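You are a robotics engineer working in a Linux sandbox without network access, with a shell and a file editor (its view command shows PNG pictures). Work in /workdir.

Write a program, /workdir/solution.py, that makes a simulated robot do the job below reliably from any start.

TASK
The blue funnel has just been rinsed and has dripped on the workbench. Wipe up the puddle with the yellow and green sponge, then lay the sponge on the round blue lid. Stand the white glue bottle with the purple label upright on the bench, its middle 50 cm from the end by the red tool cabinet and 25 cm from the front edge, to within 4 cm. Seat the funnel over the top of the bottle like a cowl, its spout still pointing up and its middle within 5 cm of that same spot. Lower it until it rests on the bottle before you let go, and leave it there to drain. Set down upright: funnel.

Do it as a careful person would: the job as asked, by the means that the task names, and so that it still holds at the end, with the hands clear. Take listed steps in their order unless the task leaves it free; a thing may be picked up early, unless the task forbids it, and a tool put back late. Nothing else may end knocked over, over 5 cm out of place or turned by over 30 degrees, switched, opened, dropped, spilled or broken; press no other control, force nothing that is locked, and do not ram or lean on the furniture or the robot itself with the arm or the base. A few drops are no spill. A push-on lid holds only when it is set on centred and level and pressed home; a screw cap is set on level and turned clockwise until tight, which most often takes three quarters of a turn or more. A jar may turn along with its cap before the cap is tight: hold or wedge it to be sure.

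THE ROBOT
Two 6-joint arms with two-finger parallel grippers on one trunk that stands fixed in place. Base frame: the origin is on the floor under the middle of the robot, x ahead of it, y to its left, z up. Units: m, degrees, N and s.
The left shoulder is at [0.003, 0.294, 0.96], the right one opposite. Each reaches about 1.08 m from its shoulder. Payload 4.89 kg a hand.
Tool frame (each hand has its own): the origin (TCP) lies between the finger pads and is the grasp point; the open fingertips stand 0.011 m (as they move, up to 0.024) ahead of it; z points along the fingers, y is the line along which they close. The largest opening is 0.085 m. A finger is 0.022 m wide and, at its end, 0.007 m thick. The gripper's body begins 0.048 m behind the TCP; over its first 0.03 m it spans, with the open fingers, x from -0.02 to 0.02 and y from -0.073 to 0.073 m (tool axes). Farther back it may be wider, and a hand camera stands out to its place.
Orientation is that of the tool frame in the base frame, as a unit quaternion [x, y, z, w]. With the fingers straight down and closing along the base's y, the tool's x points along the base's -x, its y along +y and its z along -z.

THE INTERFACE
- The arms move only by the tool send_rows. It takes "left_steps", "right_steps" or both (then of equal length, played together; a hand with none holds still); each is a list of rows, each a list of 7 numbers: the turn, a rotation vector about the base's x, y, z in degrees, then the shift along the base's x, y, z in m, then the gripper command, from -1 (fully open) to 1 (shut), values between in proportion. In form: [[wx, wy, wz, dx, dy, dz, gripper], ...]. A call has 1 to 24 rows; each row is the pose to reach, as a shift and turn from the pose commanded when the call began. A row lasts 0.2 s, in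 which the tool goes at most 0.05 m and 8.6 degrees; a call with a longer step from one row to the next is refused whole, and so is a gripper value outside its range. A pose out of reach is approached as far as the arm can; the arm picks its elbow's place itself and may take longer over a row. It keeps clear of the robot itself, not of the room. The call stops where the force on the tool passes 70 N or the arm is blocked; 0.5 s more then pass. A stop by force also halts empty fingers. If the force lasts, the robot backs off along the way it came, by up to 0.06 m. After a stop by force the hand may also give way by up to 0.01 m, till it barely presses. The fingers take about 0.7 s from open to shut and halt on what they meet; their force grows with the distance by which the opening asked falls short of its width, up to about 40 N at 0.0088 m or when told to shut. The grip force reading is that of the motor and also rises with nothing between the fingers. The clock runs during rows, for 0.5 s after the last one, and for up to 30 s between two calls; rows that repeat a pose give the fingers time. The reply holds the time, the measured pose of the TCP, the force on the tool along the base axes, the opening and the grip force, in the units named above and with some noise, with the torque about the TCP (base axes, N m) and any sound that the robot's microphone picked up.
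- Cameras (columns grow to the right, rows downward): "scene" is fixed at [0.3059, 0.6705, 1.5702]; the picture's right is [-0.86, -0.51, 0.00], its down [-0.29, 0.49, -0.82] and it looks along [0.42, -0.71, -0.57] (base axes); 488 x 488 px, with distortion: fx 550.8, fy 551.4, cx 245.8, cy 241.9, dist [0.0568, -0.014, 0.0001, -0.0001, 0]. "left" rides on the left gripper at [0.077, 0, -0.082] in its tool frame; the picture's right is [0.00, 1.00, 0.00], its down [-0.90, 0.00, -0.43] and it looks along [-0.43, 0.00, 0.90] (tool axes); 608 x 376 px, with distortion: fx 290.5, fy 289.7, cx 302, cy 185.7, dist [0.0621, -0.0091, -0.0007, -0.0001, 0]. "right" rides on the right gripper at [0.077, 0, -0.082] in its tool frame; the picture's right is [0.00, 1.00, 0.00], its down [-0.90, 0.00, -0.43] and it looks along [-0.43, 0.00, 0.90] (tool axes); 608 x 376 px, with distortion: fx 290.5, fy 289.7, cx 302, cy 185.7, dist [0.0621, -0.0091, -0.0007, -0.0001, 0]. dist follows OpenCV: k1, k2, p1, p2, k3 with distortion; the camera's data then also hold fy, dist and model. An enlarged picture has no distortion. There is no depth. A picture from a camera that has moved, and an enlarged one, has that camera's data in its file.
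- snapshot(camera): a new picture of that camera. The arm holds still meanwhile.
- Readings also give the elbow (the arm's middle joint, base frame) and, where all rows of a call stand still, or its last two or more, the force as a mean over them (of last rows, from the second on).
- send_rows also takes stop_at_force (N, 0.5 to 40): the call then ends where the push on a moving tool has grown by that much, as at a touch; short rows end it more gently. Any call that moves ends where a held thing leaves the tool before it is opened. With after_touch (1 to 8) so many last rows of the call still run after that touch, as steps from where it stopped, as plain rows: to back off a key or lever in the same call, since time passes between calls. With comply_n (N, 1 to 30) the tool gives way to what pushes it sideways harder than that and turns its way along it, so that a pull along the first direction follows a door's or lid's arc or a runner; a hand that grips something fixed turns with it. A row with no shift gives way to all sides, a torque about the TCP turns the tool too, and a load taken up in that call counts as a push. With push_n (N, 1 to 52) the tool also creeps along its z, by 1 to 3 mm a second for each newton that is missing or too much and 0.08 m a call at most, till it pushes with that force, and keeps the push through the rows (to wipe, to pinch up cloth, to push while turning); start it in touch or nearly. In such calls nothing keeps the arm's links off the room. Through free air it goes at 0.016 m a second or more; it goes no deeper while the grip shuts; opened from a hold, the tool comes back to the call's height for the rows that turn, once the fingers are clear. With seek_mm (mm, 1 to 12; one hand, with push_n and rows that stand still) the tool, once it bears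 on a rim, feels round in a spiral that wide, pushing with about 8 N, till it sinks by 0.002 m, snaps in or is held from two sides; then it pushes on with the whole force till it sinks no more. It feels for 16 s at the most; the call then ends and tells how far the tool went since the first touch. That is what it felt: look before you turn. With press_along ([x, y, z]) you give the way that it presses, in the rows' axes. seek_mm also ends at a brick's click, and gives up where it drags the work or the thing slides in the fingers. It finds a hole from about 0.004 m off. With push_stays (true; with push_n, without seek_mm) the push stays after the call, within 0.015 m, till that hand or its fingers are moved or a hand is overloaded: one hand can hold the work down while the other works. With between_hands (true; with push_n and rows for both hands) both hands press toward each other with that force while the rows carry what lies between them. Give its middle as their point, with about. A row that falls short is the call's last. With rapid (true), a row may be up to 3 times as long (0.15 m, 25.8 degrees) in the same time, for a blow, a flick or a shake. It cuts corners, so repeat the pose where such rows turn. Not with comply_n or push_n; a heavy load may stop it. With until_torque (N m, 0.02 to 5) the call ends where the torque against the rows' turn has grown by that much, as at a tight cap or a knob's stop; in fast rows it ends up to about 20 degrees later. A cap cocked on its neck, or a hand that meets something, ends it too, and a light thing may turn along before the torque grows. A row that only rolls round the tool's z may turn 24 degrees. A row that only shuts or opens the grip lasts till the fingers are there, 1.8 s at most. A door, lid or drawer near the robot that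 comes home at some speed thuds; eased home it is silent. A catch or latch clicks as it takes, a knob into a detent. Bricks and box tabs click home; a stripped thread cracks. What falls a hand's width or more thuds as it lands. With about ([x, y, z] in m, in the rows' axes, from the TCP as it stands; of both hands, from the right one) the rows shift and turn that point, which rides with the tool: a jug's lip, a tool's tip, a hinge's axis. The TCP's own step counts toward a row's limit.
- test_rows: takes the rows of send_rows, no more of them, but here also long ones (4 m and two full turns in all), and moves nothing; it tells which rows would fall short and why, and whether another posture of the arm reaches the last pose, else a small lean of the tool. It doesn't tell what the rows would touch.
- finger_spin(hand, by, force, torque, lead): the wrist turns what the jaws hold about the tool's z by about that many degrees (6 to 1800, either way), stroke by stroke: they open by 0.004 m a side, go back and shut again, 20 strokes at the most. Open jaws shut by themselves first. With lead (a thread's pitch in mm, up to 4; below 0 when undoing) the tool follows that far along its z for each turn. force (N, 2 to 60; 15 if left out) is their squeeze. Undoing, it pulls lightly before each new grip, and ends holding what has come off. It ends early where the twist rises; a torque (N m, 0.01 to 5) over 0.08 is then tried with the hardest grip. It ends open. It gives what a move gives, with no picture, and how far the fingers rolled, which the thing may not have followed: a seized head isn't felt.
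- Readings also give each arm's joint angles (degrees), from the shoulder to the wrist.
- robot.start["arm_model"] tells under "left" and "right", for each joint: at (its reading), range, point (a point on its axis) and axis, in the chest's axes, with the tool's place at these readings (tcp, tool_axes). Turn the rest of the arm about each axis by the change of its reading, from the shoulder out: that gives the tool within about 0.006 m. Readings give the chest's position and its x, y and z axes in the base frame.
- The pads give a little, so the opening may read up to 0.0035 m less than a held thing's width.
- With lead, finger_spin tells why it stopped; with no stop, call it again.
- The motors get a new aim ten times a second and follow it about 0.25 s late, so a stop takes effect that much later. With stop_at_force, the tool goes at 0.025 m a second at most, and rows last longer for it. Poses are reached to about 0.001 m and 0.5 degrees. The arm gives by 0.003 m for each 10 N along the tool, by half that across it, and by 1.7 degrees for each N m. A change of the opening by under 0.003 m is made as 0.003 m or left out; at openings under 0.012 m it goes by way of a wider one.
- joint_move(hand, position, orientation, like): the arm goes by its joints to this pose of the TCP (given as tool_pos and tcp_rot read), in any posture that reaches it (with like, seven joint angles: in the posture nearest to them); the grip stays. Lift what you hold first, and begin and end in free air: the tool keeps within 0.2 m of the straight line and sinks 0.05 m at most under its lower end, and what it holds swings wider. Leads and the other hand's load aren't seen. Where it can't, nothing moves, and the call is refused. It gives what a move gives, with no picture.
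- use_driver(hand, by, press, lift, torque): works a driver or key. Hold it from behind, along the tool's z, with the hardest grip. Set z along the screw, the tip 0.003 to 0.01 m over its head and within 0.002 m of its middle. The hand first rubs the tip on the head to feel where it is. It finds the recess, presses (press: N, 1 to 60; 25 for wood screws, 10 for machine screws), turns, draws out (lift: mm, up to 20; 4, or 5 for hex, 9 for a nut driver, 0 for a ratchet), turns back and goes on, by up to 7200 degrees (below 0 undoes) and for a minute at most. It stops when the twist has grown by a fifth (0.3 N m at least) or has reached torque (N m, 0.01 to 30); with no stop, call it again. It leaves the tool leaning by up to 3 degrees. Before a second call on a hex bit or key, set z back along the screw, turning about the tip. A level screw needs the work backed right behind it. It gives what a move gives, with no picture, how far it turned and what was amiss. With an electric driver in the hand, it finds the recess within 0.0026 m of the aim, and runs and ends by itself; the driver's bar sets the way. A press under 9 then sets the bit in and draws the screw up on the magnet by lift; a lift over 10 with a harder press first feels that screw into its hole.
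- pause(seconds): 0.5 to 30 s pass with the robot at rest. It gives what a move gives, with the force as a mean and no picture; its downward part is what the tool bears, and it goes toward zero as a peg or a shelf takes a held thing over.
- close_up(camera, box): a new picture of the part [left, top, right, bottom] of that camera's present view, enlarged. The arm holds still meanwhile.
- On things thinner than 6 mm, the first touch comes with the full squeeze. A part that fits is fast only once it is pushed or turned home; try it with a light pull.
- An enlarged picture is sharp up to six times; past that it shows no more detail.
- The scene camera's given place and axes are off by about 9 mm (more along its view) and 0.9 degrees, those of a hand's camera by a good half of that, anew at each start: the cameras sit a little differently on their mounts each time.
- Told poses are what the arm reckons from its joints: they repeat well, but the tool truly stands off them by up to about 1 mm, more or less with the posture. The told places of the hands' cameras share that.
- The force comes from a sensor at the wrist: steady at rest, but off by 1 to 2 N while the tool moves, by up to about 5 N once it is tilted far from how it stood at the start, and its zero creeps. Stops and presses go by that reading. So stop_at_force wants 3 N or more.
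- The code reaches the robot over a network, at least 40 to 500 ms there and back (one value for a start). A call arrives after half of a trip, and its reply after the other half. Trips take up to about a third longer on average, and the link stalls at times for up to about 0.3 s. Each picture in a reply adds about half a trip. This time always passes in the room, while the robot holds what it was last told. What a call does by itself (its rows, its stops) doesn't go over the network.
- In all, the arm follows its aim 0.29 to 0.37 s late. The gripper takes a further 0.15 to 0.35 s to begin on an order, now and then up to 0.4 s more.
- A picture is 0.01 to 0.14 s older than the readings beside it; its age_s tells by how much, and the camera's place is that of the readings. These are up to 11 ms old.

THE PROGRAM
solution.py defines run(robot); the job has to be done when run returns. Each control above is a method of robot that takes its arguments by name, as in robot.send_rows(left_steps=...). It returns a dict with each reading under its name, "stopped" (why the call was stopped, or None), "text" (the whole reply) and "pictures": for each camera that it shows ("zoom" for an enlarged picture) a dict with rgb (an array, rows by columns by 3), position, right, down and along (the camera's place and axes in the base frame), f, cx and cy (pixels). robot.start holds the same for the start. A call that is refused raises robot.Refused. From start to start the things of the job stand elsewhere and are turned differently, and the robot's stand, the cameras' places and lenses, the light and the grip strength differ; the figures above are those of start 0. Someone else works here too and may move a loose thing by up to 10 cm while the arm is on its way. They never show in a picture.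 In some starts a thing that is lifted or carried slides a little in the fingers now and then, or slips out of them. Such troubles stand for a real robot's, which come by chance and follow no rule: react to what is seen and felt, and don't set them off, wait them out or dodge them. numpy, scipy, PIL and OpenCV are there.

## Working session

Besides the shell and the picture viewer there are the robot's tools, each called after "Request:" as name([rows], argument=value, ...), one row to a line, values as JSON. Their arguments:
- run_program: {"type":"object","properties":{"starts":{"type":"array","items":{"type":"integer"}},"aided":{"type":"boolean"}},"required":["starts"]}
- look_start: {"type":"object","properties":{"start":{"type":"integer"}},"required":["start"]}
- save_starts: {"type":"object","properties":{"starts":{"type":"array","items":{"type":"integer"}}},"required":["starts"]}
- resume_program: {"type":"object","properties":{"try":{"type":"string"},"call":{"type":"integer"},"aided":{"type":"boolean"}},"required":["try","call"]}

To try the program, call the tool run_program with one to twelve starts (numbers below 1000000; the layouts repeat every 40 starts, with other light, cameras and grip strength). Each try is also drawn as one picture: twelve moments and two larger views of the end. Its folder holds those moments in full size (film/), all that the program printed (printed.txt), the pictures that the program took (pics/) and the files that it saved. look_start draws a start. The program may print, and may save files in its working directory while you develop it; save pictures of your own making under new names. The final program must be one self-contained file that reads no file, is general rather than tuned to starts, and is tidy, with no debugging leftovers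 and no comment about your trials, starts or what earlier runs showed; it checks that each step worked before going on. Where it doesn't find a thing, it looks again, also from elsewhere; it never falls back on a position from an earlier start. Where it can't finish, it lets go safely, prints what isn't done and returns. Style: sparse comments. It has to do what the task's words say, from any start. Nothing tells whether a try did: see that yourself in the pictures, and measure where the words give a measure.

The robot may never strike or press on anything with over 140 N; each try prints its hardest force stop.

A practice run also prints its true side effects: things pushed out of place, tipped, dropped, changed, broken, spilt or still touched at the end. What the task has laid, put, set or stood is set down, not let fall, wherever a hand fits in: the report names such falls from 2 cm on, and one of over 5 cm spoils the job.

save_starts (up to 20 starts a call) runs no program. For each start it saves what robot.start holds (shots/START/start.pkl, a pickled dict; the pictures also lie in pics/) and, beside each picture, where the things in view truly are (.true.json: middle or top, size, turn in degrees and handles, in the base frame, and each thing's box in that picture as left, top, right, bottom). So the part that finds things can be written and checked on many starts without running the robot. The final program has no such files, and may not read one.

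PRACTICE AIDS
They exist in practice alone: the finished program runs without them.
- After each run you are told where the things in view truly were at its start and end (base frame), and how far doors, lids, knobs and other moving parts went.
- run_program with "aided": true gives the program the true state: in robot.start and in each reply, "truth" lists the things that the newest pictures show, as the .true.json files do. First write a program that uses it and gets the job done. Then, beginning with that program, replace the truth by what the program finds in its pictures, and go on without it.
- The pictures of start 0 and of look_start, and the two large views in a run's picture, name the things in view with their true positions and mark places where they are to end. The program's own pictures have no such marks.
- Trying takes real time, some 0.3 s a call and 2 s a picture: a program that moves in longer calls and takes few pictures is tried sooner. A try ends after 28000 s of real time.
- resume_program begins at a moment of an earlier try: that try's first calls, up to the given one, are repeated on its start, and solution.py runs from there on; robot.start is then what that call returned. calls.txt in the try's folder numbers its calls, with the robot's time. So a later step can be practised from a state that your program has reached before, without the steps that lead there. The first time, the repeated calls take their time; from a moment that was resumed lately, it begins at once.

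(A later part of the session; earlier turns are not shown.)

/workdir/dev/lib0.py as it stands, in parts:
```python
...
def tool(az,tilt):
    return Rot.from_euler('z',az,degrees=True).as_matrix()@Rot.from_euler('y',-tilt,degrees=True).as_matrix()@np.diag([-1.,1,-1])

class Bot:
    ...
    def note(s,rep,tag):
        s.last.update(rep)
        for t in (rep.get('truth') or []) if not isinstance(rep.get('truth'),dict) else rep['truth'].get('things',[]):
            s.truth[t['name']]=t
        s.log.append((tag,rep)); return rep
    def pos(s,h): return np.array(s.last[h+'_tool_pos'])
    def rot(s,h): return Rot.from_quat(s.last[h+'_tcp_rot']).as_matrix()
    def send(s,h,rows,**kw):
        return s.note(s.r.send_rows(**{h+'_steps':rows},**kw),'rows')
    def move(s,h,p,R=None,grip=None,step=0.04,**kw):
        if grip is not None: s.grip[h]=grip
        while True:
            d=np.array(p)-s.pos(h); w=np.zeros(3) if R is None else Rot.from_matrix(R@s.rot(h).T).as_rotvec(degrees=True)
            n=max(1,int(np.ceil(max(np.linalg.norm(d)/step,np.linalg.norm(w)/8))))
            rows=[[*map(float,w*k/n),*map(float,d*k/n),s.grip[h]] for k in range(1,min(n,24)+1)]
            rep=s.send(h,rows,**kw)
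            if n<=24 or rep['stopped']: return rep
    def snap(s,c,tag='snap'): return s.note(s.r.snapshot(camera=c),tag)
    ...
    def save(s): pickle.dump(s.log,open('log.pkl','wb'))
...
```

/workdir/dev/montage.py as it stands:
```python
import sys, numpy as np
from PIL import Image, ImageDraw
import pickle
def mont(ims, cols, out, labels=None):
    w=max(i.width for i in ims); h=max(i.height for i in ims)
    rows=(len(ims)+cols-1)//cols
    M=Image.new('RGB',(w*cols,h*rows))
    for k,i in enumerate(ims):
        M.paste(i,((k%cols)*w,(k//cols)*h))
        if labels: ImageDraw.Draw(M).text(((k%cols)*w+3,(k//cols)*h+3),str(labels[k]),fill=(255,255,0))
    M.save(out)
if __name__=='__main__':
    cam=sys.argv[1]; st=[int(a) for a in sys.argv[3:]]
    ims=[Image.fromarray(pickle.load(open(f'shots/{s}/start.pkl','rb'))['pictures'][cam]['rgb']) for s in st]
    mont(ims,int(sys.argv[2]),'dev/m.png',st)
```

View /workdir/dev/m.png

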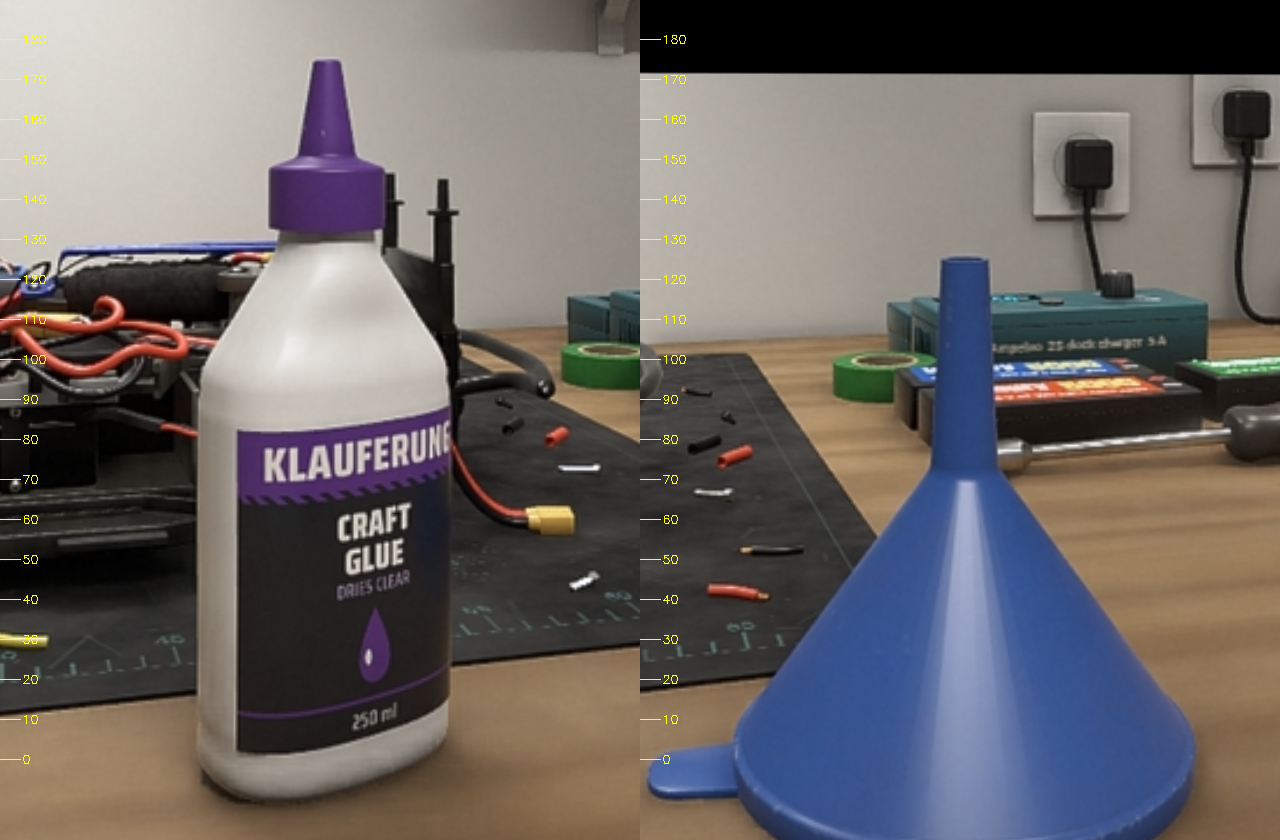

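```bash
cd /workdir; cat > dev/ex2.py <<'E'
def G(w): return float(np.clip(1-2*w/0.085,-1,1))
def run(robot):
    b=Bot(robot); T=b.truth
    def st(h,tag):
        L=b.last; print(tag,L['clock'],L[h+'_tool_pos'],'F',L[h+'_contact_force'],'M',L[h+'_moment'],'w',L[h+'_grip_width'],L[h+'_gripper_force'],L['stopped'])
    def grip(h,w,n=3):
        b.grip[h]=G(w); b.send(h,[[0,0,0,0,0,0,b.grip[h]]]*n); st(h,'grip')
    def tr(n): print('   ',n,{k:v for k,v in T[n].items() if k not in('name','size')})
    h='right'
    sp=T['sponge']; c=np.array(sp['centre']); C=np.array(sp['corners'])[:,:2]
    e=max((C[1]-C[0],C[2]-C[1]),key=np.linalg.norm); az=(np.degrees(np.arctan2(e[1],e[0]))+90)%180-90
    lid=np.array(T['lid']['centre']); pud=lid+[-0.03,0.18,0]
    R=tool(az,0)
    b.move(h,[c[0],c[1],0.93],R); b.snap(h)
    b.move(h,[c[0],c[1],0.828],R); st(h,'down'); b.snap(h)
    for w in (0.055,0.05,0.045): grip(h,w)
    b.snap(h)
    b.move(h,[c[0],c[1],0.87],R); st(h,'lift'); b.snap(h); tr('sponge')
    R=tool(0,0)
    b.move(h,[pud[0],pud[1]-0.05,0.86],R); b.snap(h); tr('sponge')
    for z in (0.832,0.828,0.826,0.824):
        b.move(h,[pud[0],pud[1]-0.05,z],R); b.note(robot.pause(seconds=0.5),'p'); st(h,'press')
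    b.snap(h); tr('sponge')
    for y in (0.05,-0.05):
        b.move(h,[pud[0],pud[1]+y,z],R,step=0.012); st(h,'wipe'); b.snap(h); tr('sponge')
    b.move(h,[pud[0],pud[1]-0.05,0.87],R)
    b.move(h,[lid[0],lid[1],0.87],R);  b.snap(h); b.snap('scene'); tr('sponge')
    b.move(h,[lid[0],lid[1],0.82],R,stop_at_force=3); st(h,'lid')
    grip(h,0.085); tr('sponge')
    b.move(h,[lid[0],lid[1],0.95],R)
    b.move(h,[0.6,-0.25,1.1],R); b.snap(h); tr('sponge')
    b.move(h,[0.5,-0.4,1.15],R)
    h='left'
    goal=lid+[0.1,0.28,0]
    c=np.array(T['glue bottle']['centre']); azf=lambda p:np.degrees(np.arctan2(p[1]-0.42,p[0]-0.06))
    R=tool(azf(c),45); g=np.array([c[0],c[1],0.94])
    b.move(h,g-0.1*R[:,2],R); b.snap(h)
    b.move(h,g,R,step=0.02); b.snap(h); st(h,'at')
    grip(h,0.0); b.snap(h); tr('glue bottle')
    b.move(h,g+[0,0,0.02],R,step=0.01); b.note(robot.pause(seconds=0.5),'p'); st(h,'lift'); b.snap(h); tr('glue bottle')
    for p in ([0.62,0.2],[0.62,0.05],goal):
        R=tool(azf(p),45); b.move(h,[p[0],p[1],0.96],R,step=0.025); st(h,'carry')
    b.snap(h); tr('glue bottle')
    b.move(h,[p[0],p[1],0.93],R,stop_at_force=3); st(h,'set'); b.snap(h); tr('glue bottle')
    grip(h,0.085); 
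    b.move(h,b.pos(h)-0.1*R[:,2],R); b.snap(h); tr('glue bottle')
    f=T['funnel']; a=np.radians(f['yaw']); c=np.array(f['centre'])-0.01*np.array([np.cos(a),np.sin(a),0])
    R=tool(azf(c),45); g=np.array([c[0],c[1],0.898])
    b.move(h,g-0.12*R[:,2]+[0,0,0.03],R); b.snap(h)
    b.move(h,g-0.05*R[:,2],R); b.snap(h)
    b.move(h,g,R,step=0.02); b.snap(h); st(h,'at')
    grip(h,0.0); b.snap(h); tr('funnel')
    b.move(h,g+[0,0,0.195],R,step=0.02); b.note(robot.pause(seconds=0.5),'p'); st(h,'lift'); b.snap(h); tr('funnel')
    p=T['glue bottle']['centre']; R=tool(azf(p),45)
    b.move(h,[p[0],p[1],g[2]+0.195],R,step=0.025); b.snap(h); tr('funnel')
    b.move(h,[p[0],p[1],g[2]+0.15],R,step=0.025); b.snap(h); tr('funnel')
    b.move(h,[p[0],p[1],g[2]+0.06],R,step=0.005,stop_at_force=3); st(h,'seat'); b.snap(h); tr('funnel'); tr('glue bottle')
    grip(h,0.04); b.snap(h); tr('funnel')
    b.move(h,b.pos(h)-0.1*R[:,2],R); b.snap(h); tr('funnel'); tr('glue bottle')
    b.save()
E
cat dev/lib0.py dev/ex2.py > solution.py
```

```text
(no output)
```

Request:
run_program(starts=[0], aided=true)

```text
start 0: the program ran to its end; ended at 104 s after 74 calls; force stops 0; side effects: none; picture: runs/003_start0/film.png
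truly, at the start (base frame, m): sponge middle [0.86, -0.125, 0.816]; lid middle [0.69, -0.33, 0.805], turned -90.0 degrees; glue bottle middle [0.78, 0.336, 0.887], turned -71.0 degrees; arms' mounting strip top [0.675, 0.45, 0.8], turned -90.0 degrees; funnel middle [0.764, 0.13, 0.862], turned 84.0 degrees
truly, at the end (base frame, m): sponge middle [0.69, -0.33, 0.826]; lid middle [0.69, -0.33, 0.805], turned -90.0 degrees; glue bottle middle [0.79, -0.045, 0.887], turned -95.0 degrees; funnel middle [0.793, -0.035, 0.952], turned 74.0 degrees; wire offcut middle [0.88, 0.164, 0.804], turned -90.0 degrees; wire offcut middle [0.92, 0.146, 0.804], turned -90.0 degrees; nut driver middle [1.0, -0.07, 0.815], turned 86.0 degrees; outer pack socket middle [0.926, 0.208, 0.806], turned -16.0 degrees; front right wheel hub middle [0.867, 0.308, 0.854], turned to 0.0 degrees (shut 0.0, open 360.0); 16 mm socket screw middle [0.997, 0.16, 0.804], turned -90.0 degrees; battery pack middle [1.065, -0.02, 0.812], turned -89.0 degrees; black battery lead middle [0.943, 0.285, 0.852]; red battery lead middle [0.949, 0.284, 0.853]; steering wheel middle [1.041, -0.275, 0.952], turned to -0.0 degrees (shut -35.0, open 35.0); wide wedge shim middle [0.981, 0.243, 0.804], turned -90.0 degrees; heat-shrink sleeve middle [1.054, 0.146, 0.805], turned -86.0 degrees
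truly, parts that move: steering wheel turns from -35 (shut) to 35 (open) degrees: -0 at the start, -0 to -0 on the way, -0 at the end; throttle trigger slides from 0 (shut) to 12 (open) mm: -0 at the start, -0 to -0 on the way, -0 at the end; transmitter power switch slides from 0 (shut) to 8 (open) mm: 0 at the start, 0 to 0 on the way, 0 at the end; front right wheel hub turns from 0 (shut) to 360 (open) degrees: 0 at the start, 0 to 0 on the way, 0 at the end; front outer door latch turns from 0 (shut) to 90 (open) degrees: 0 at the start, 0 to 0 on the way, 0 at the end
': [0.814, 0.992]}
carry 66.0 [0.6196, 0.1989, 0.9601] F [1.2, 0.2, -3.1] M [-0.01, 0.06, -0.1] w 0.0288 39.8 None
carry 68.2 [0.6202, 0.0508, 0.9602] F [0.1, -0.9, -2.5] M [0.11, 0.01, 0.04] w 0.0288 40.6 None
carry 70.7 [0.7905, -0.0502, 0.9601] F [-0.2, -0.7, -3.4] M [0.03, -0.11, 0.03] w 0.0288 40.1 None
    glue bottle {'centre': [0.789, -0.048, 0.906], 'yaw': -95.0, 'tilt': 2, 'foot_top_z': [0.817, 0.995]}
set 73.1 [0.7903, -0.0502, 0.9422] F [0.2, -1.0, -1.7] M [0.05, -0.01, 0.03] w 0.0288 39.5 stopped in row 1 (left hand): the force on the tool changed by as much as was asked; the commanded pose now lies on the row's line, as far along as the tool got
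    glue bottle {'centre': [0.789, -0.047, 0.888], 'yaw': -95.0, 'tilt': 2, 'foot_top_z': [0.8, 0.977]}
grip 75.6 [0.7906, -0.0501, 0.9421] F [-0.2, -1.2, 0.0] M [0.14, -0.03, 0.08] w 0.0852 0.0 None
    glue bottle {'centre': [0.79, -0.045, 0.887], 'yaw': -95.0, 'tilt': 0, 'foot_top_z': [0.8, 0.975]}
at 83.3 [0.763, 0.1204, 0.8979] F [-0.1, -0.2, 0.1] M [0.03, -0.01, -0.01] w 0.0852 0.0 None
grip 86.2 [0.7629, 0.1203, 0.8978] F [-0.3, -0.2, 0.0] M [0.06, -0.04, -0.02] w 0.0176 39.7 None
    funnel {'centre': [0.764, 0.13, 0.863], 'yaw': 84.0, 'tilt': 0, 'foot_top_z': [0.8, 0.925]}
lift 91.0 [0.7633, 0.1201, 1.0932] F [0.5, -0.2, -1.0] M [0.01, -0.03, -0.04] w 0.0176 39.9 None
    funnel {'centre': [0.764, 0.13, 1.058], 'yaw': 84.0, 'tilt': 0, 'foot_top_z': [0.995, 1.121]}
    funnel {'centre': [0.792, -0.036, 1.057], 'yaw': 74.0, 'tilt': 1, 'foot_top_z': [0.994, 1.12]}
    funnel {'centre': [0.793, -0.035, 1.013], 'yaw': 74.0, 'tilt': 0, 'foot_top_z': [0.95, 1.076]}
seat 99.6 [0.7903, -0.0443, 0.9876] F [-0.4, -0.5, 1.5] M [0.1, -0.01, 0.02] w 0.0176 39.7 stopped in row 15 (left hand): the force on the tool changed by as much as was asked; the commanded pose now lies on the row's line, as far along as the tool got
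    funnel {'centre': [0.793, -0.035, 0.952], 'yaw': 74.0, 'tilt': 0, 'foot_top_z': [0.889, 1.015]}
    glue bottle {'centre': [0.79, -0.045, 0.888], 'yaw': -95.0, 'tilt': 0, 'foot_top_z': [0.8, 0.975]}
grip 101.9 [0.7903, -0.0443, 0.9876] F [0.3, -0.7, 0.2] M [0.11, 0.04, 0.01] w 0.04 0.0 None
    funnel {'centre': [0.793, -0.035, 0.952], 'yaw': 74.0, 'tilt': 0, 'foot_top_z': [0.89, 1.015]}
    funnel {'centre': [0.793, -0.035, 0.952], 'yaw': 74.0, 'tilt': 0, 'foot_top_z': [0.89, 1.015]}
    glue bottle {'centre': [0.79, -0.045, 0.887], 'yaw': -95.0, 'tilt': 0, 'foot_top_z': [0.8, 0.975]}
```

```bash
cd /workdir/runs/003_start0; head -28 printed.txt | cut -c1-230; ls pics/*.png | wc -l; python3 - <<'E'
import sys,glob; sys.path.insert(0,'/workdir/dev')
from montage import mont
from PIL import Image
fs=[f for f in sorted(glob.glob('pics/*.png')) if '000' not in f and 'scene' not in f]
mont([Image.open(f).convert('RGB').resize((456,282)) for f in fs],4,'/workdir/dev/m.png',fs)
E
```

```text
down 5.3 [0.8602, -0.1257, 0.8281] F [-0.3, -0.1, 0.6] M [0.02, -0.04, -0.01] w 0.0852 0.0 None
grip 8.0 [0.8601, -0.1258, 0.8292] F [0.3, 0.0, 2.9] M [0.0, 0.03, -0.01] w 0.0564 4.3 None
grip 9.9 [0.8602, -0.1258, 0.8296] F [-0.1, 0.2, 3.7] M [-0.04, -0.02, -0.01] w 0.052 5.8 None
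grip 12.4 [0.8604, -0.1256, 0.8299] F [-0.2, -0.1, 4.6] M [-0.01, -0.01, -0.01] w 0.0468 8.0 None
lift 14.2 [0.8596, -0.125, 0.8678] F [0.1, 0.0, 0.0] M [0.01, 0.02, -0.03] w 0.0464 6.1 None
    sponge {'centre': [0.859, -0.124, 0.85], 'corners': [[0.901, -0.158, 0.837], [0.877, -0.074, 0.837], [0.817, -0.091, 0.838], [0.841, -0.175, 0.837]], 'top_z': 0.867}
    sponge {'centre': [0.66, -0.2, 0.842], 'corners': [[0.703, -0.23, 0.829], [0.703, -0.168, 0.83], [0.616, -0.169, 0.83], [0.616, -0.231, 0.83]], 'top_z': 0.86}
press 20.4 [0.6598, -0.1999, 0.833] F [0.4, -0.4, 1.6] M [0.04, -0.03, -0.01] w 0.0464 6.5 None
press 22.8 [0.6599, -0.1997, 0.8292] F [-0.3, -0.6, 5.3] M [-0.04, -0.05, -0.01] w 0.0468 8.3 None
press 25.2 [0.6603, -0.2001, 0.8271] F [-0.7, 0.1, 8.8] M [-0.04, 0.0, 0.0] w 0.0472 8.4 None
press 27.6 [0.6603, -0.2, 0.8257] F [-0.4, 0.0, 12.3] M [-0.07, -0.01, 0.0] w 0.0472 9.3 None
    sponge {'centre': [0.66, -0.2, 0.815], 'corners': [[0.704, -0.23, 0.803], [0.704, -0.169, 0.803], [0.615, -0.169, 0.803], [0.615, -0.23, 0.803]], 'top_z': 0.832}
wipe 30.7 [0.6606, -0.1024, 0.8245] F [-0.2, -8.7, 14.2] M [-0.36, -0.05, -0.01] w 0.0476 10.3 None
    sponge {'centre': [0.66, -0.105, 0.816], 'corners': [[0.705, -0.136, 0.805], [0.704, -0.074, 0.828], [0.617, -0.073, 0.828], [0.616, -0.135, 0.805]], 'top_z': 0.833}
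wipe 33.9 [0.659, -0.1949, 0.8227] F [-0.2, 6.6, 9.9] M [0.14, -0.07, 0.0] w 0.0472 8.7 None
    sponge {'centre': [0.659, -0.192, 0.815], 'corners': [[0.702, -0.223, 0.828], [0.703, -0.162, 0.804], [0.614, -0.162, 0.804], [0.616, -0.224, 0.827]], 'top_z': 0.833}
    sponge {'centre': [0.69, -0.329, 0.855], 'corners': [[0.734, -0.36, 0.842], [0.733, -0.298, 0.841], [0.646, -0.299, 0.867], [0.647, -0.36, 0.842]], 'top_z': 0.871}
lid 41.5 [0.6905, -0.3297, 0.8395] F [0.0, 0.0, 0.4] M [0.03, 0.02, -0.02] w 0.0468 6.4 stopped in row 2 (right hand): the force on the tool changed by as much as was asked; the commanded pose now lies on the row's line, as far al
grip 44.5 [0.6902, -0.3307, 0.8404] F [-0.5, 0.4, 0.5] M [-0.06, -0.07, -0.01] w 0.0852 0.0 None
    sponge {'centre': [0.69, -0.33, 0.826], 'corners': [[0.735, -0.359, 0.839], [0.735, -0.299, 0.839], [0.645, -0.3, 0.839], [0.646, -0.36, 0.839]], 'top_z': 0.841}
    sponge {'centre': [0.69, -0.33, 0.826], 'corners': [[0.735, -0.359, 0.839], [0.735, -0.299, 0.839], [0.645, -0.3, 0.839], [0.646, -0.36, 0.839]], 'top_z': 0.841}
at 56.6 [0.7807, 0.3351, 0.9393] F [1.0, 0.8, -0.1] M [-0.05, 0.09, -0.12] w 0.0852 0.0 None
grip 59.9 [0.7807, 0.335, 0.9421] F [0.5, 0.7, 4.4] M [-0.44, -0.04, -0.19] w 0.0288 39.6 None
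    glue bottle {'centre': [0.779, 0.336, 0.888], 'yaw': -69.0, 'tilt': 1, 'foot_top_z': [0.8, 0.977]}
lift 62.8 [0.7796, 0.337, 0.9571] F [0.7, 0.6, -3.0] M [-0.03, 0.02, -0.09] w 0.0288 39.8 None
    glue bottle {'centre': [0.777, 0.339, 0.903], 'yaw': -69.0, 'tilt': 2, 'foot_top_z': [0.814, 0.992]}
carry 66.0 [0.6196, 0.1989, 0.9601] F [1.2, 0.2, -3.1] M [-0.01, 0.06, -0.1] w 0.0288 39.8 None
carry 68.2 [0.6202, 0.0508, 0.9602] F [0.1, -0.9, -2.5] M [0.11, 0.01, 0.04] w 0.0288 40.6 None
31
```

View /workdir/dev/m.png

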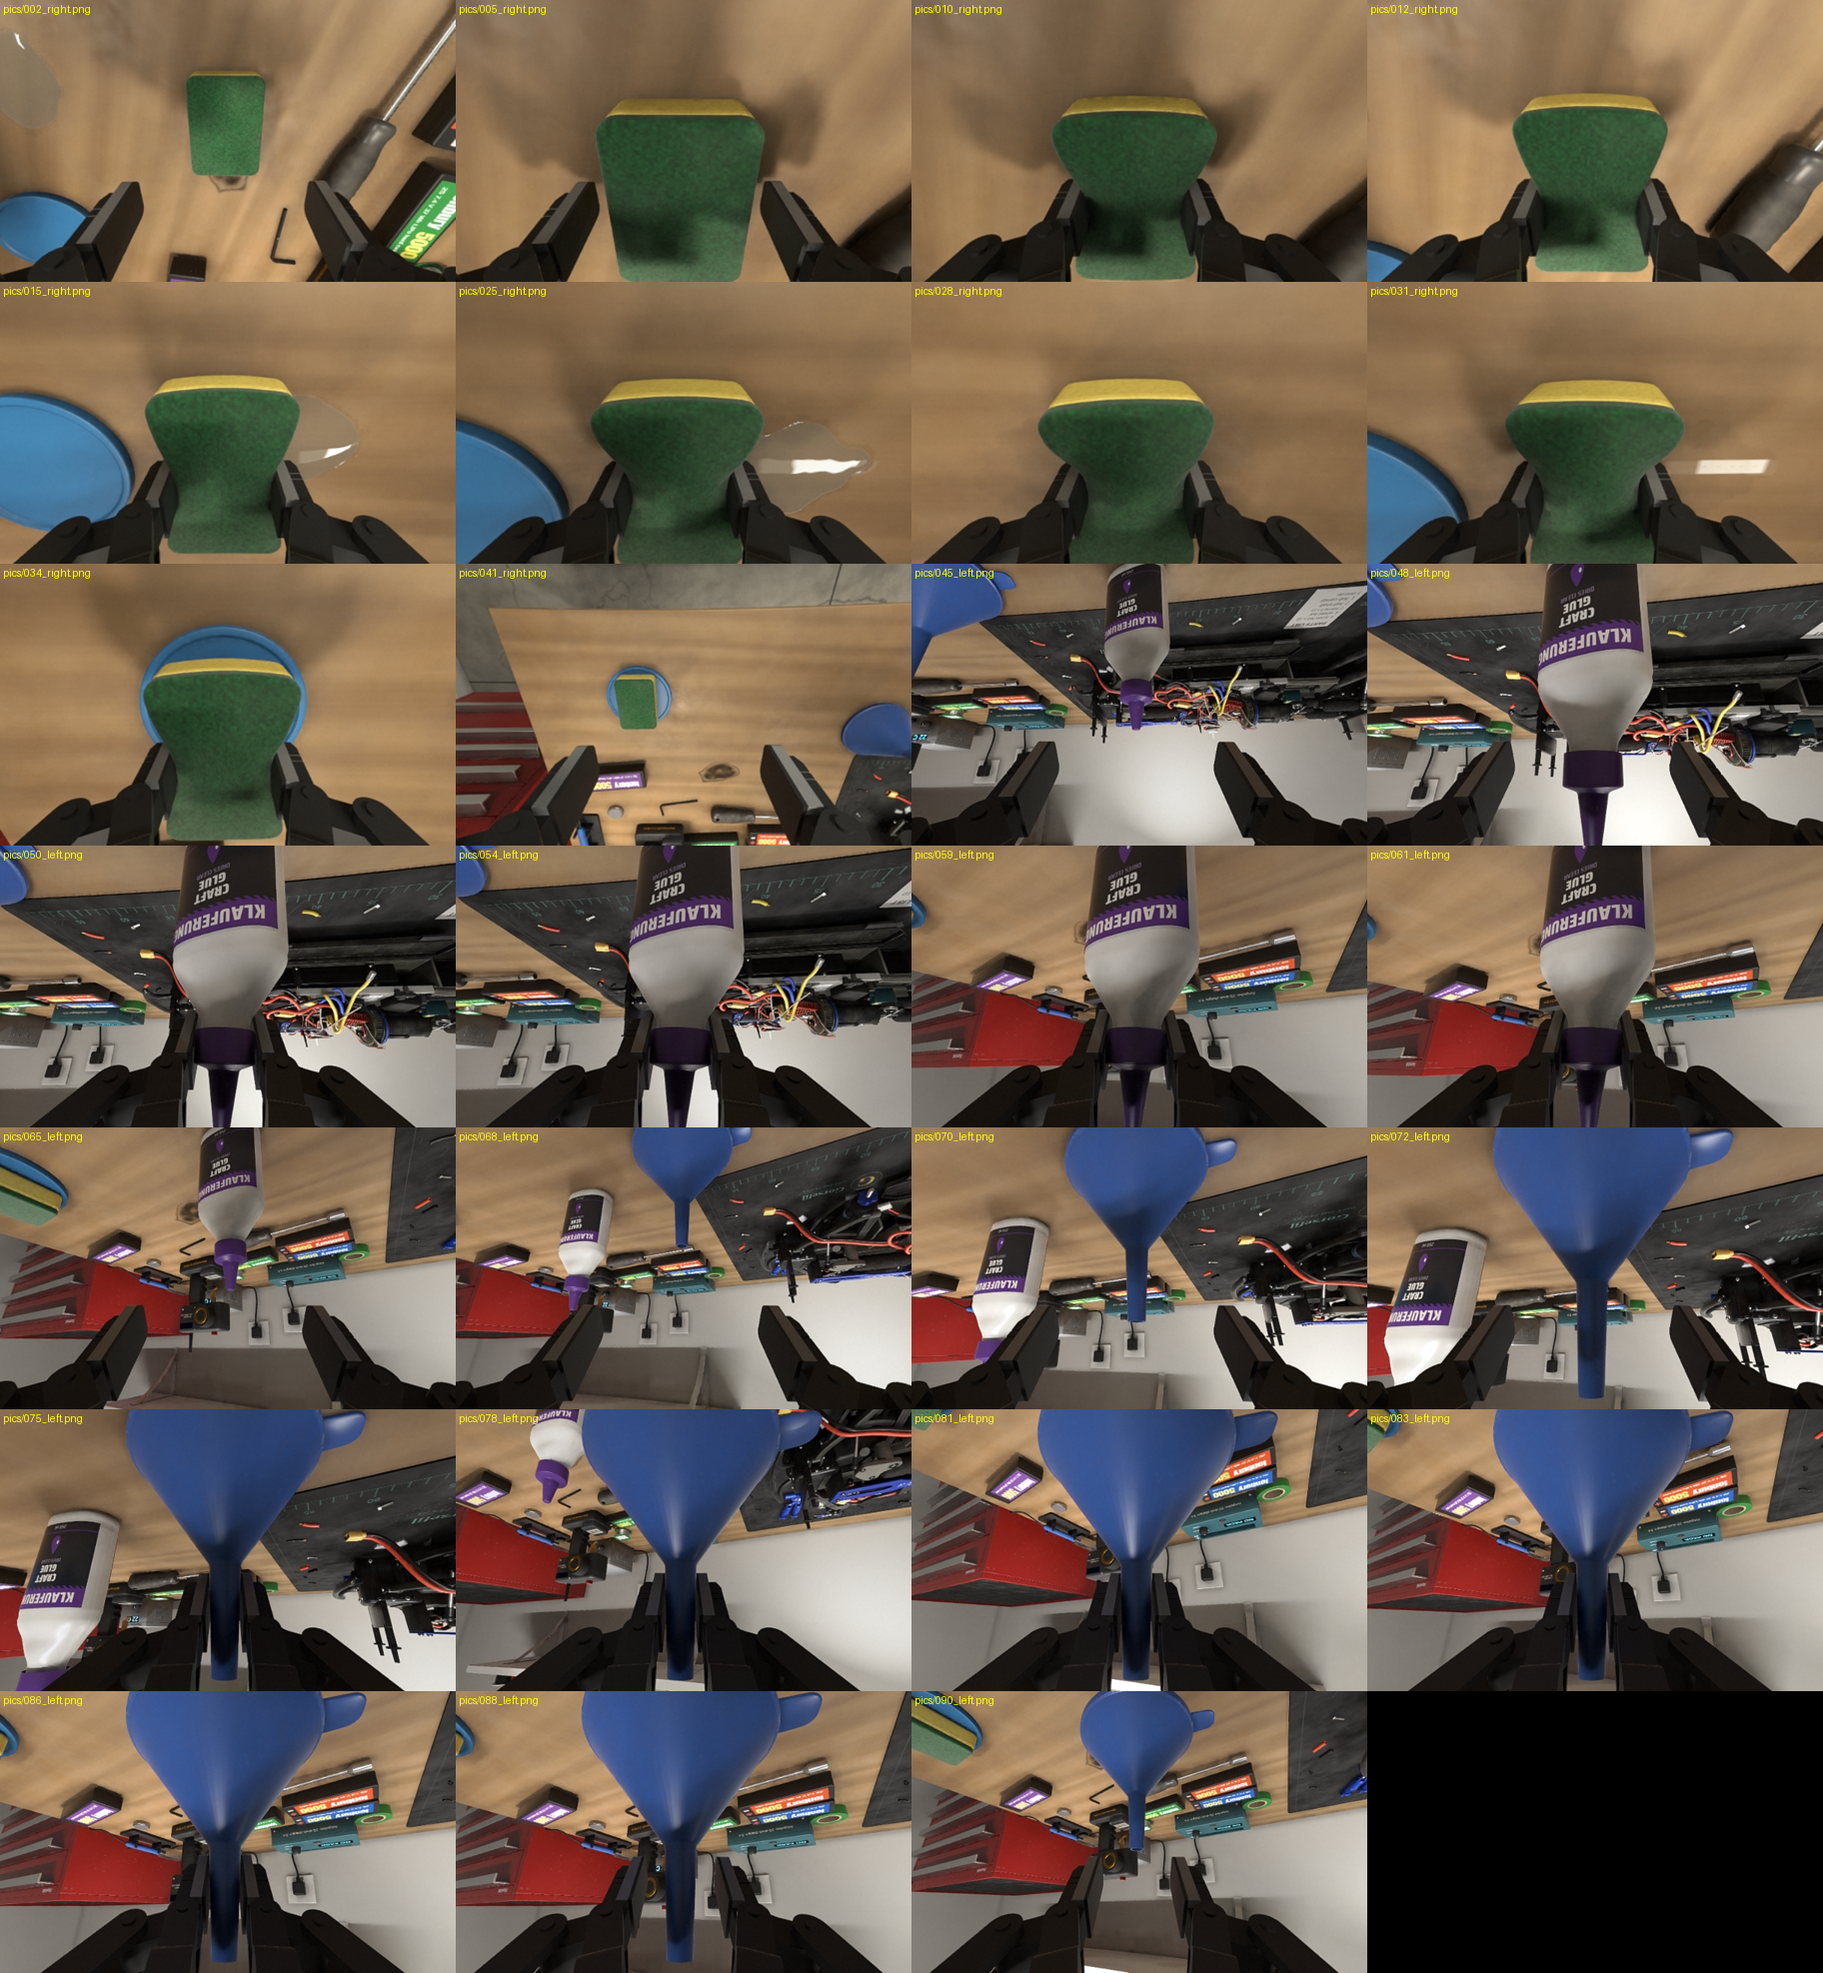

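View /workdir/runs/003_start0/film.png

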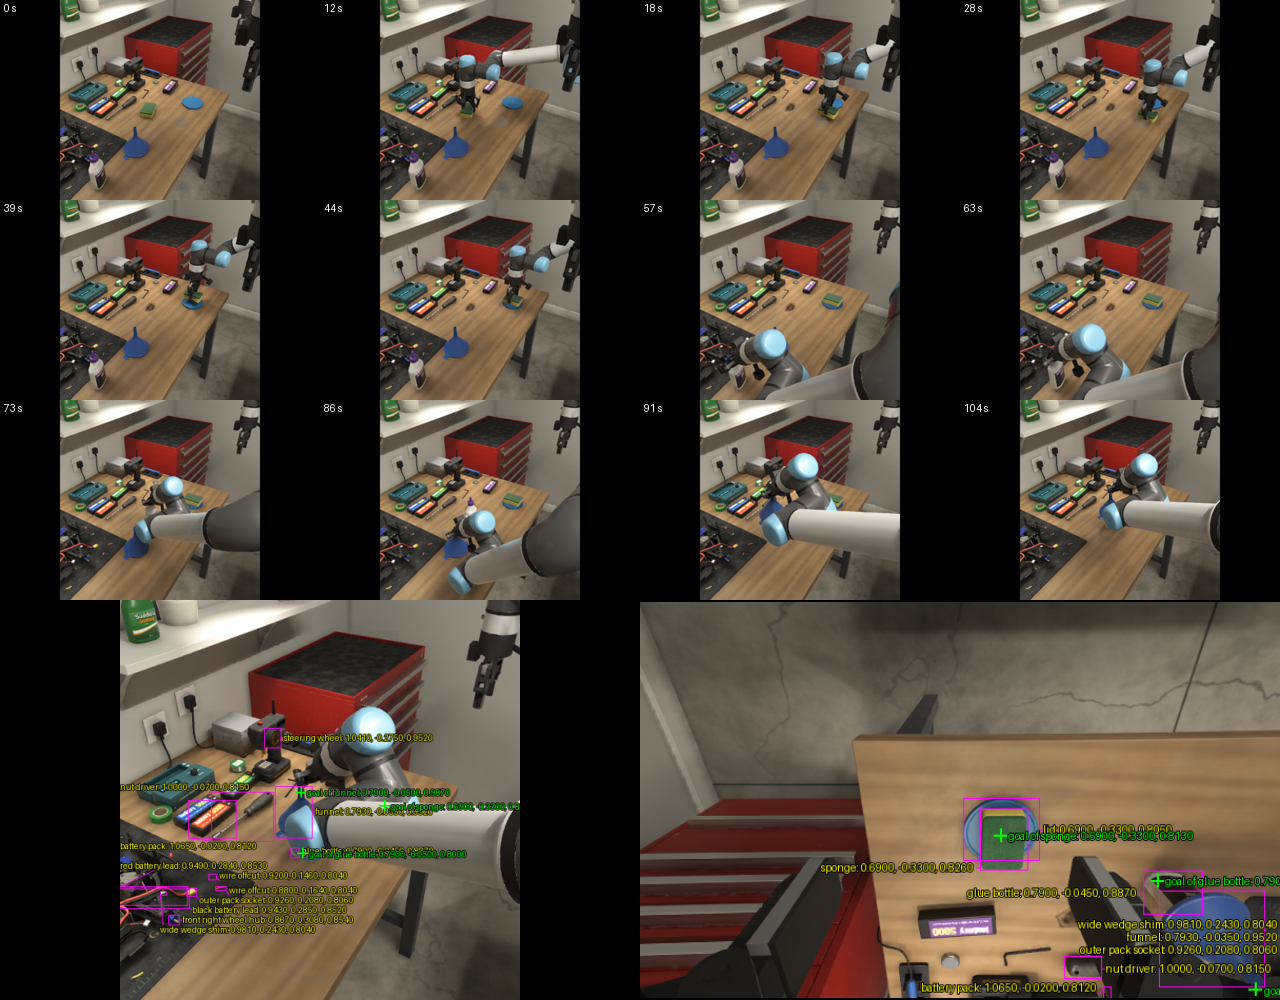

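```bash
cd /workdir; python3 - <<'E'
import pickle
log=pickle.load(open('runs/003_start0/log.pkl','rb'))
for t,r in log[8:20]:
    print(t,r.get('clock'),[ (x['name'],x['centre']) for x in r.get('truth',[]) if x['name']=='sponge'], list(r.get('pictures',{})))
print([r['text'] for t,r in log if t=='p'][0])
print([r['text'] for t,r in log if r['stopped']][1])
E
cat > dev/ex3.py <<'E'
def G(w): return float(np.clip(1-2*w/0.085,-1,1))
def run(robot):
    b=Bot(robot); T=b.truth
    note=b.note; cur={'n':None,'h':'right','prev':{}}
    def note2(rep,tag):
        note(rep,tag); h=cur['h']
        if tag=='rows':
            t=T.get(cur['n'],{}); L=b.last
            rel=np.round(b.rot(h).T@(np.array(t['centre'])-b.pos(h))*1000).astype(int) if t else None
            print('%6.1f'%L['clock'],cur['n'],np.round(L[h+'_tool_pos'],3),'F',L[h+'_contact_force'],'w',L[h+'_grip_width'],L[h+'_gripper_force'],'| rel',rel,t.get('centre'),t.get('tilt'),(L['stopped'] or '')[:150],[l for l in rep['text'].split('\n') if 'sound' in l or 'hear' in l])
        return rep
    b.note=note2
    def grip(h,w,n=3):
        b.grip[h]=G(w); b.send(h,[[0,0,0,0,0,0,b.grip[h]]]*n)
    h='right'; cur['n']='sponge'
    lid=np.array(T['lid']['centre']); pud=lid+[-0.03,0.18,0]; goal=lid+[0.1,0.28,0]
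    for z in (0.95,0.88,0.828):
        sp=T['sponge']; c=np.array(sp['centre']); C=np.array(sp['corners'])[:,:2]
        e=max((C[1]-C[0],C[2]-C[1]),key=np.linalg.norm); az=(np.degrees(np.arctan2(e[1],e[0]))+90)%180-90
        R=tool(az,0)
        b.move(h,[c[0],c[1],z],R)
    grip(h,0.045)
    b.move(h,[c[0],c[1],0.87],R)
    R=tool(0,0)
    b.move(h,[pud[0],pud[1]-0.05,0.87],R)
    z=0.828
    b.move(h,[pud[0],pud[1]-0.05,z],R)
    for y in (0.04,-0.05):
        b.move(h,[pud[0],pud[1]+y,z],R,step=0.012)
    b.move(h,[pud[0],pud[1]-0.05,0.87],R)
    lid=np.array(T['lid']['centre'])
    b.move(h,[lid[0],lid[1],0.87],R)
    b.move(h,[lid[0],lid[1],0.82],R,stop_at_force=3)
    grip(h,0.085)
    b.move(h,[lid[0],lid[1],0.95],R)
    b.move(h,[0.5,-0.4,1.15],R); b.snap('scene')
    h='left'; cur.update(n='glue bottle',h=h)
    azf=lambda p:np.degrees(np.arctan2(p[1]-0.42,p[0]-0.06))
    for back,up in ((0.12,0.06),(0.08,0),(0,0)):
        c=np.array(T['glue bottle']['centre'])
        R=tool(azf(c),45); g=np.array([c[0],c[1],0.942])
        b.move(h,g-back*R[:,2]+[0,0,up],R)
    grip(h,0.0)
    b.move(h,g+[0,0,0.15],R,step=0.02)
    for p in ((g+goal)/2,goal):
        R=tool(azf(p),45); b.move(h,[p[0],p[1],g[2]+0.15],R,step=0.025)
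    b.move(h,[p[0],p[1],0.96],R)
    b.move(h,[p[0],p[1],0.93],R,stop_at_force=3)
    grip(h,0.085)
    b.move(h,b.pos(h)-0.1*R[:,2]+[0,0,0.03],R)
    cur['n']='funnel'
    for back,up in ((0.1,0.1),(0.08,0.0),(0,0)):
        f=T['funnel']; a=np.radians(f['yaw']); c=np.array(f['centre'])-0.01*np.array([np.cos(a),np.sin(a),0])
        R=tool(azf(c),45); g=np.array([c[0],c[1],0.898])
        b.move(h,g-back*R[:,2]+[0,0,up],R)
    grip(h,0.0)
    b.move(h,g+[0,0,0.195],R,step=0.02)
    p=T['glue bottle']['centre']; R=tool(azf(p),45)
    b.move(h,[p[0],p[1],g[2]+0.195],R,step=0.025)
    b.move(h,[p[0],p[1],g[2]+0.13],R,step=0.025)
    b.move(h,[p[0],p[1],g[2]+0.06],R,step=0.005,stop_at_force=3)
    grip(h,0.04)
    b.move(h,b.pos(h)-0.1*R[:,2],R)
    b.move(h,[0.5,0.3,1.2],R)
E
cat dev/lib0.py dev/ex3.py > solution.py
```

```text
snap None [('sponge', [0.86, -0.125, 0.816])] ['right']
rows 14.2 [('sponge', [0.859, -0.124, 0.85])] []
snap None [('sponge', [0.859, -0.124, 0.85])] ['right']
rows 17.5 [('sponge', [0.66, -0.2, 0.842])] []
snap None [('sponge', [0.66, -0.2, 0.842])] ['right']
rows 19.2 [('sponge', [0.659, -0.2, 0.817])] []
p 20.4 [('sponge', [0.659, -0.2, 0.817])] []
rows 21.6 [('sponge', [0.66, -0.199, 0.816])] []
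p 22.8 [('sponge', [0.66, -0.199, 0.816])] []
rows 23.9 [('sponge', [0.66, -0.2, 0.816])] []
p 25.2 [('sponge', [0.66, -0.2, 0.816])] []
rows 26.3 [('sponge', [0.66, -0.2, 0.815])] []
clock: 20.4
left_tool_pos: [0.3629, 0.1374, 1.289]
left_tcp_rot: [0.0, 1.0, 0.0, 0.0]
left_contact_force: [-0.1, -0.2, -0.2]
left_mean force: [-0.11, -0.05, -0.19]
left_moment: [0.04, -0.02, 0.02]
left_grip_width: 0.0852
left_gripper_force: 0.1
left_joint angles: [24.2, -9.4, 0.0, 76.6, 67.2, 90.0, 24.2]
left_elbow: [-0.0059, 0.4421, 1.3789]
right_tool_pos: [0.6598, -0.1999, 0.833]
right_tcp_rot: [0.0, 1.0, -0.005, -0.001]
right_contact_force: [0.4, -0.4, 1.6]
right_mean force: [0.44, -0.52, 1.57]
right_moment: [0.04, -0.03, -0.01]
right_grip_width: 0.0464
right_gripper_force: 6.5
right_joint angles: [8.3, 31.5, 0.0, 97.7, 128.9, 90.5, 8.2]
right_elbow: [0.2779, -0.381, 1.3229]
chest position: [-0.0001, 0.0, 0.9602]
chest axes: [[1.0, 0.0, 0.0], [0.0, 1.0, 0.0], [0.0, 0.0, 1.0]]
clock: 73.1
left_tool_pos: [0.7903, -0.0502, 0.9422]
left_tcp_rot: [0.261, 0.886, -0.11, 0.367]
left_contact_force: [0.2, -1.0, -1.7]
left_moment: [0.05, -0.01, 0.03]
left_grip_width: 0.0288
left_gripper_force: 39.5
left_joint angles: [21.6, 43.4, 0.0, 81.7, 169.5, 82.0, -7.9]
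left_elbow: [0.329, 0.306, 1.2691]
right_tool_pos: [0.5, -0.4002, 1.1497]
right_tcp_rot: [-0.001, 1.0, 0.002, 0.001]
right_contact_force: [-0.2, -0.1, -0.3]
right_moment: [0.01, -0.01, -0.01]
right_grip_width: 0.0852
right_gripper_force: 0.2
right_joint angles: [-15.2, -9.8, 0.0, 97.9, 88.1, 89.8, -15.4]
right_elbow: [-0.008, -0.394, 1.379]
left joints allow a turn about the tool's z of: [160.0, -180.0]
chest position: [0.0, 0.0, 0.9602]
chest axes: [[1.0, 0.0, -0.0001], [0.0, 1.0, 0.0], [0.0001, 0.0, 1.0]]
stopped in row 1 (left hand): the force on the tool changed by as much as was asked; the commanded pose now lies on the row's line, as far along as the tool got
```

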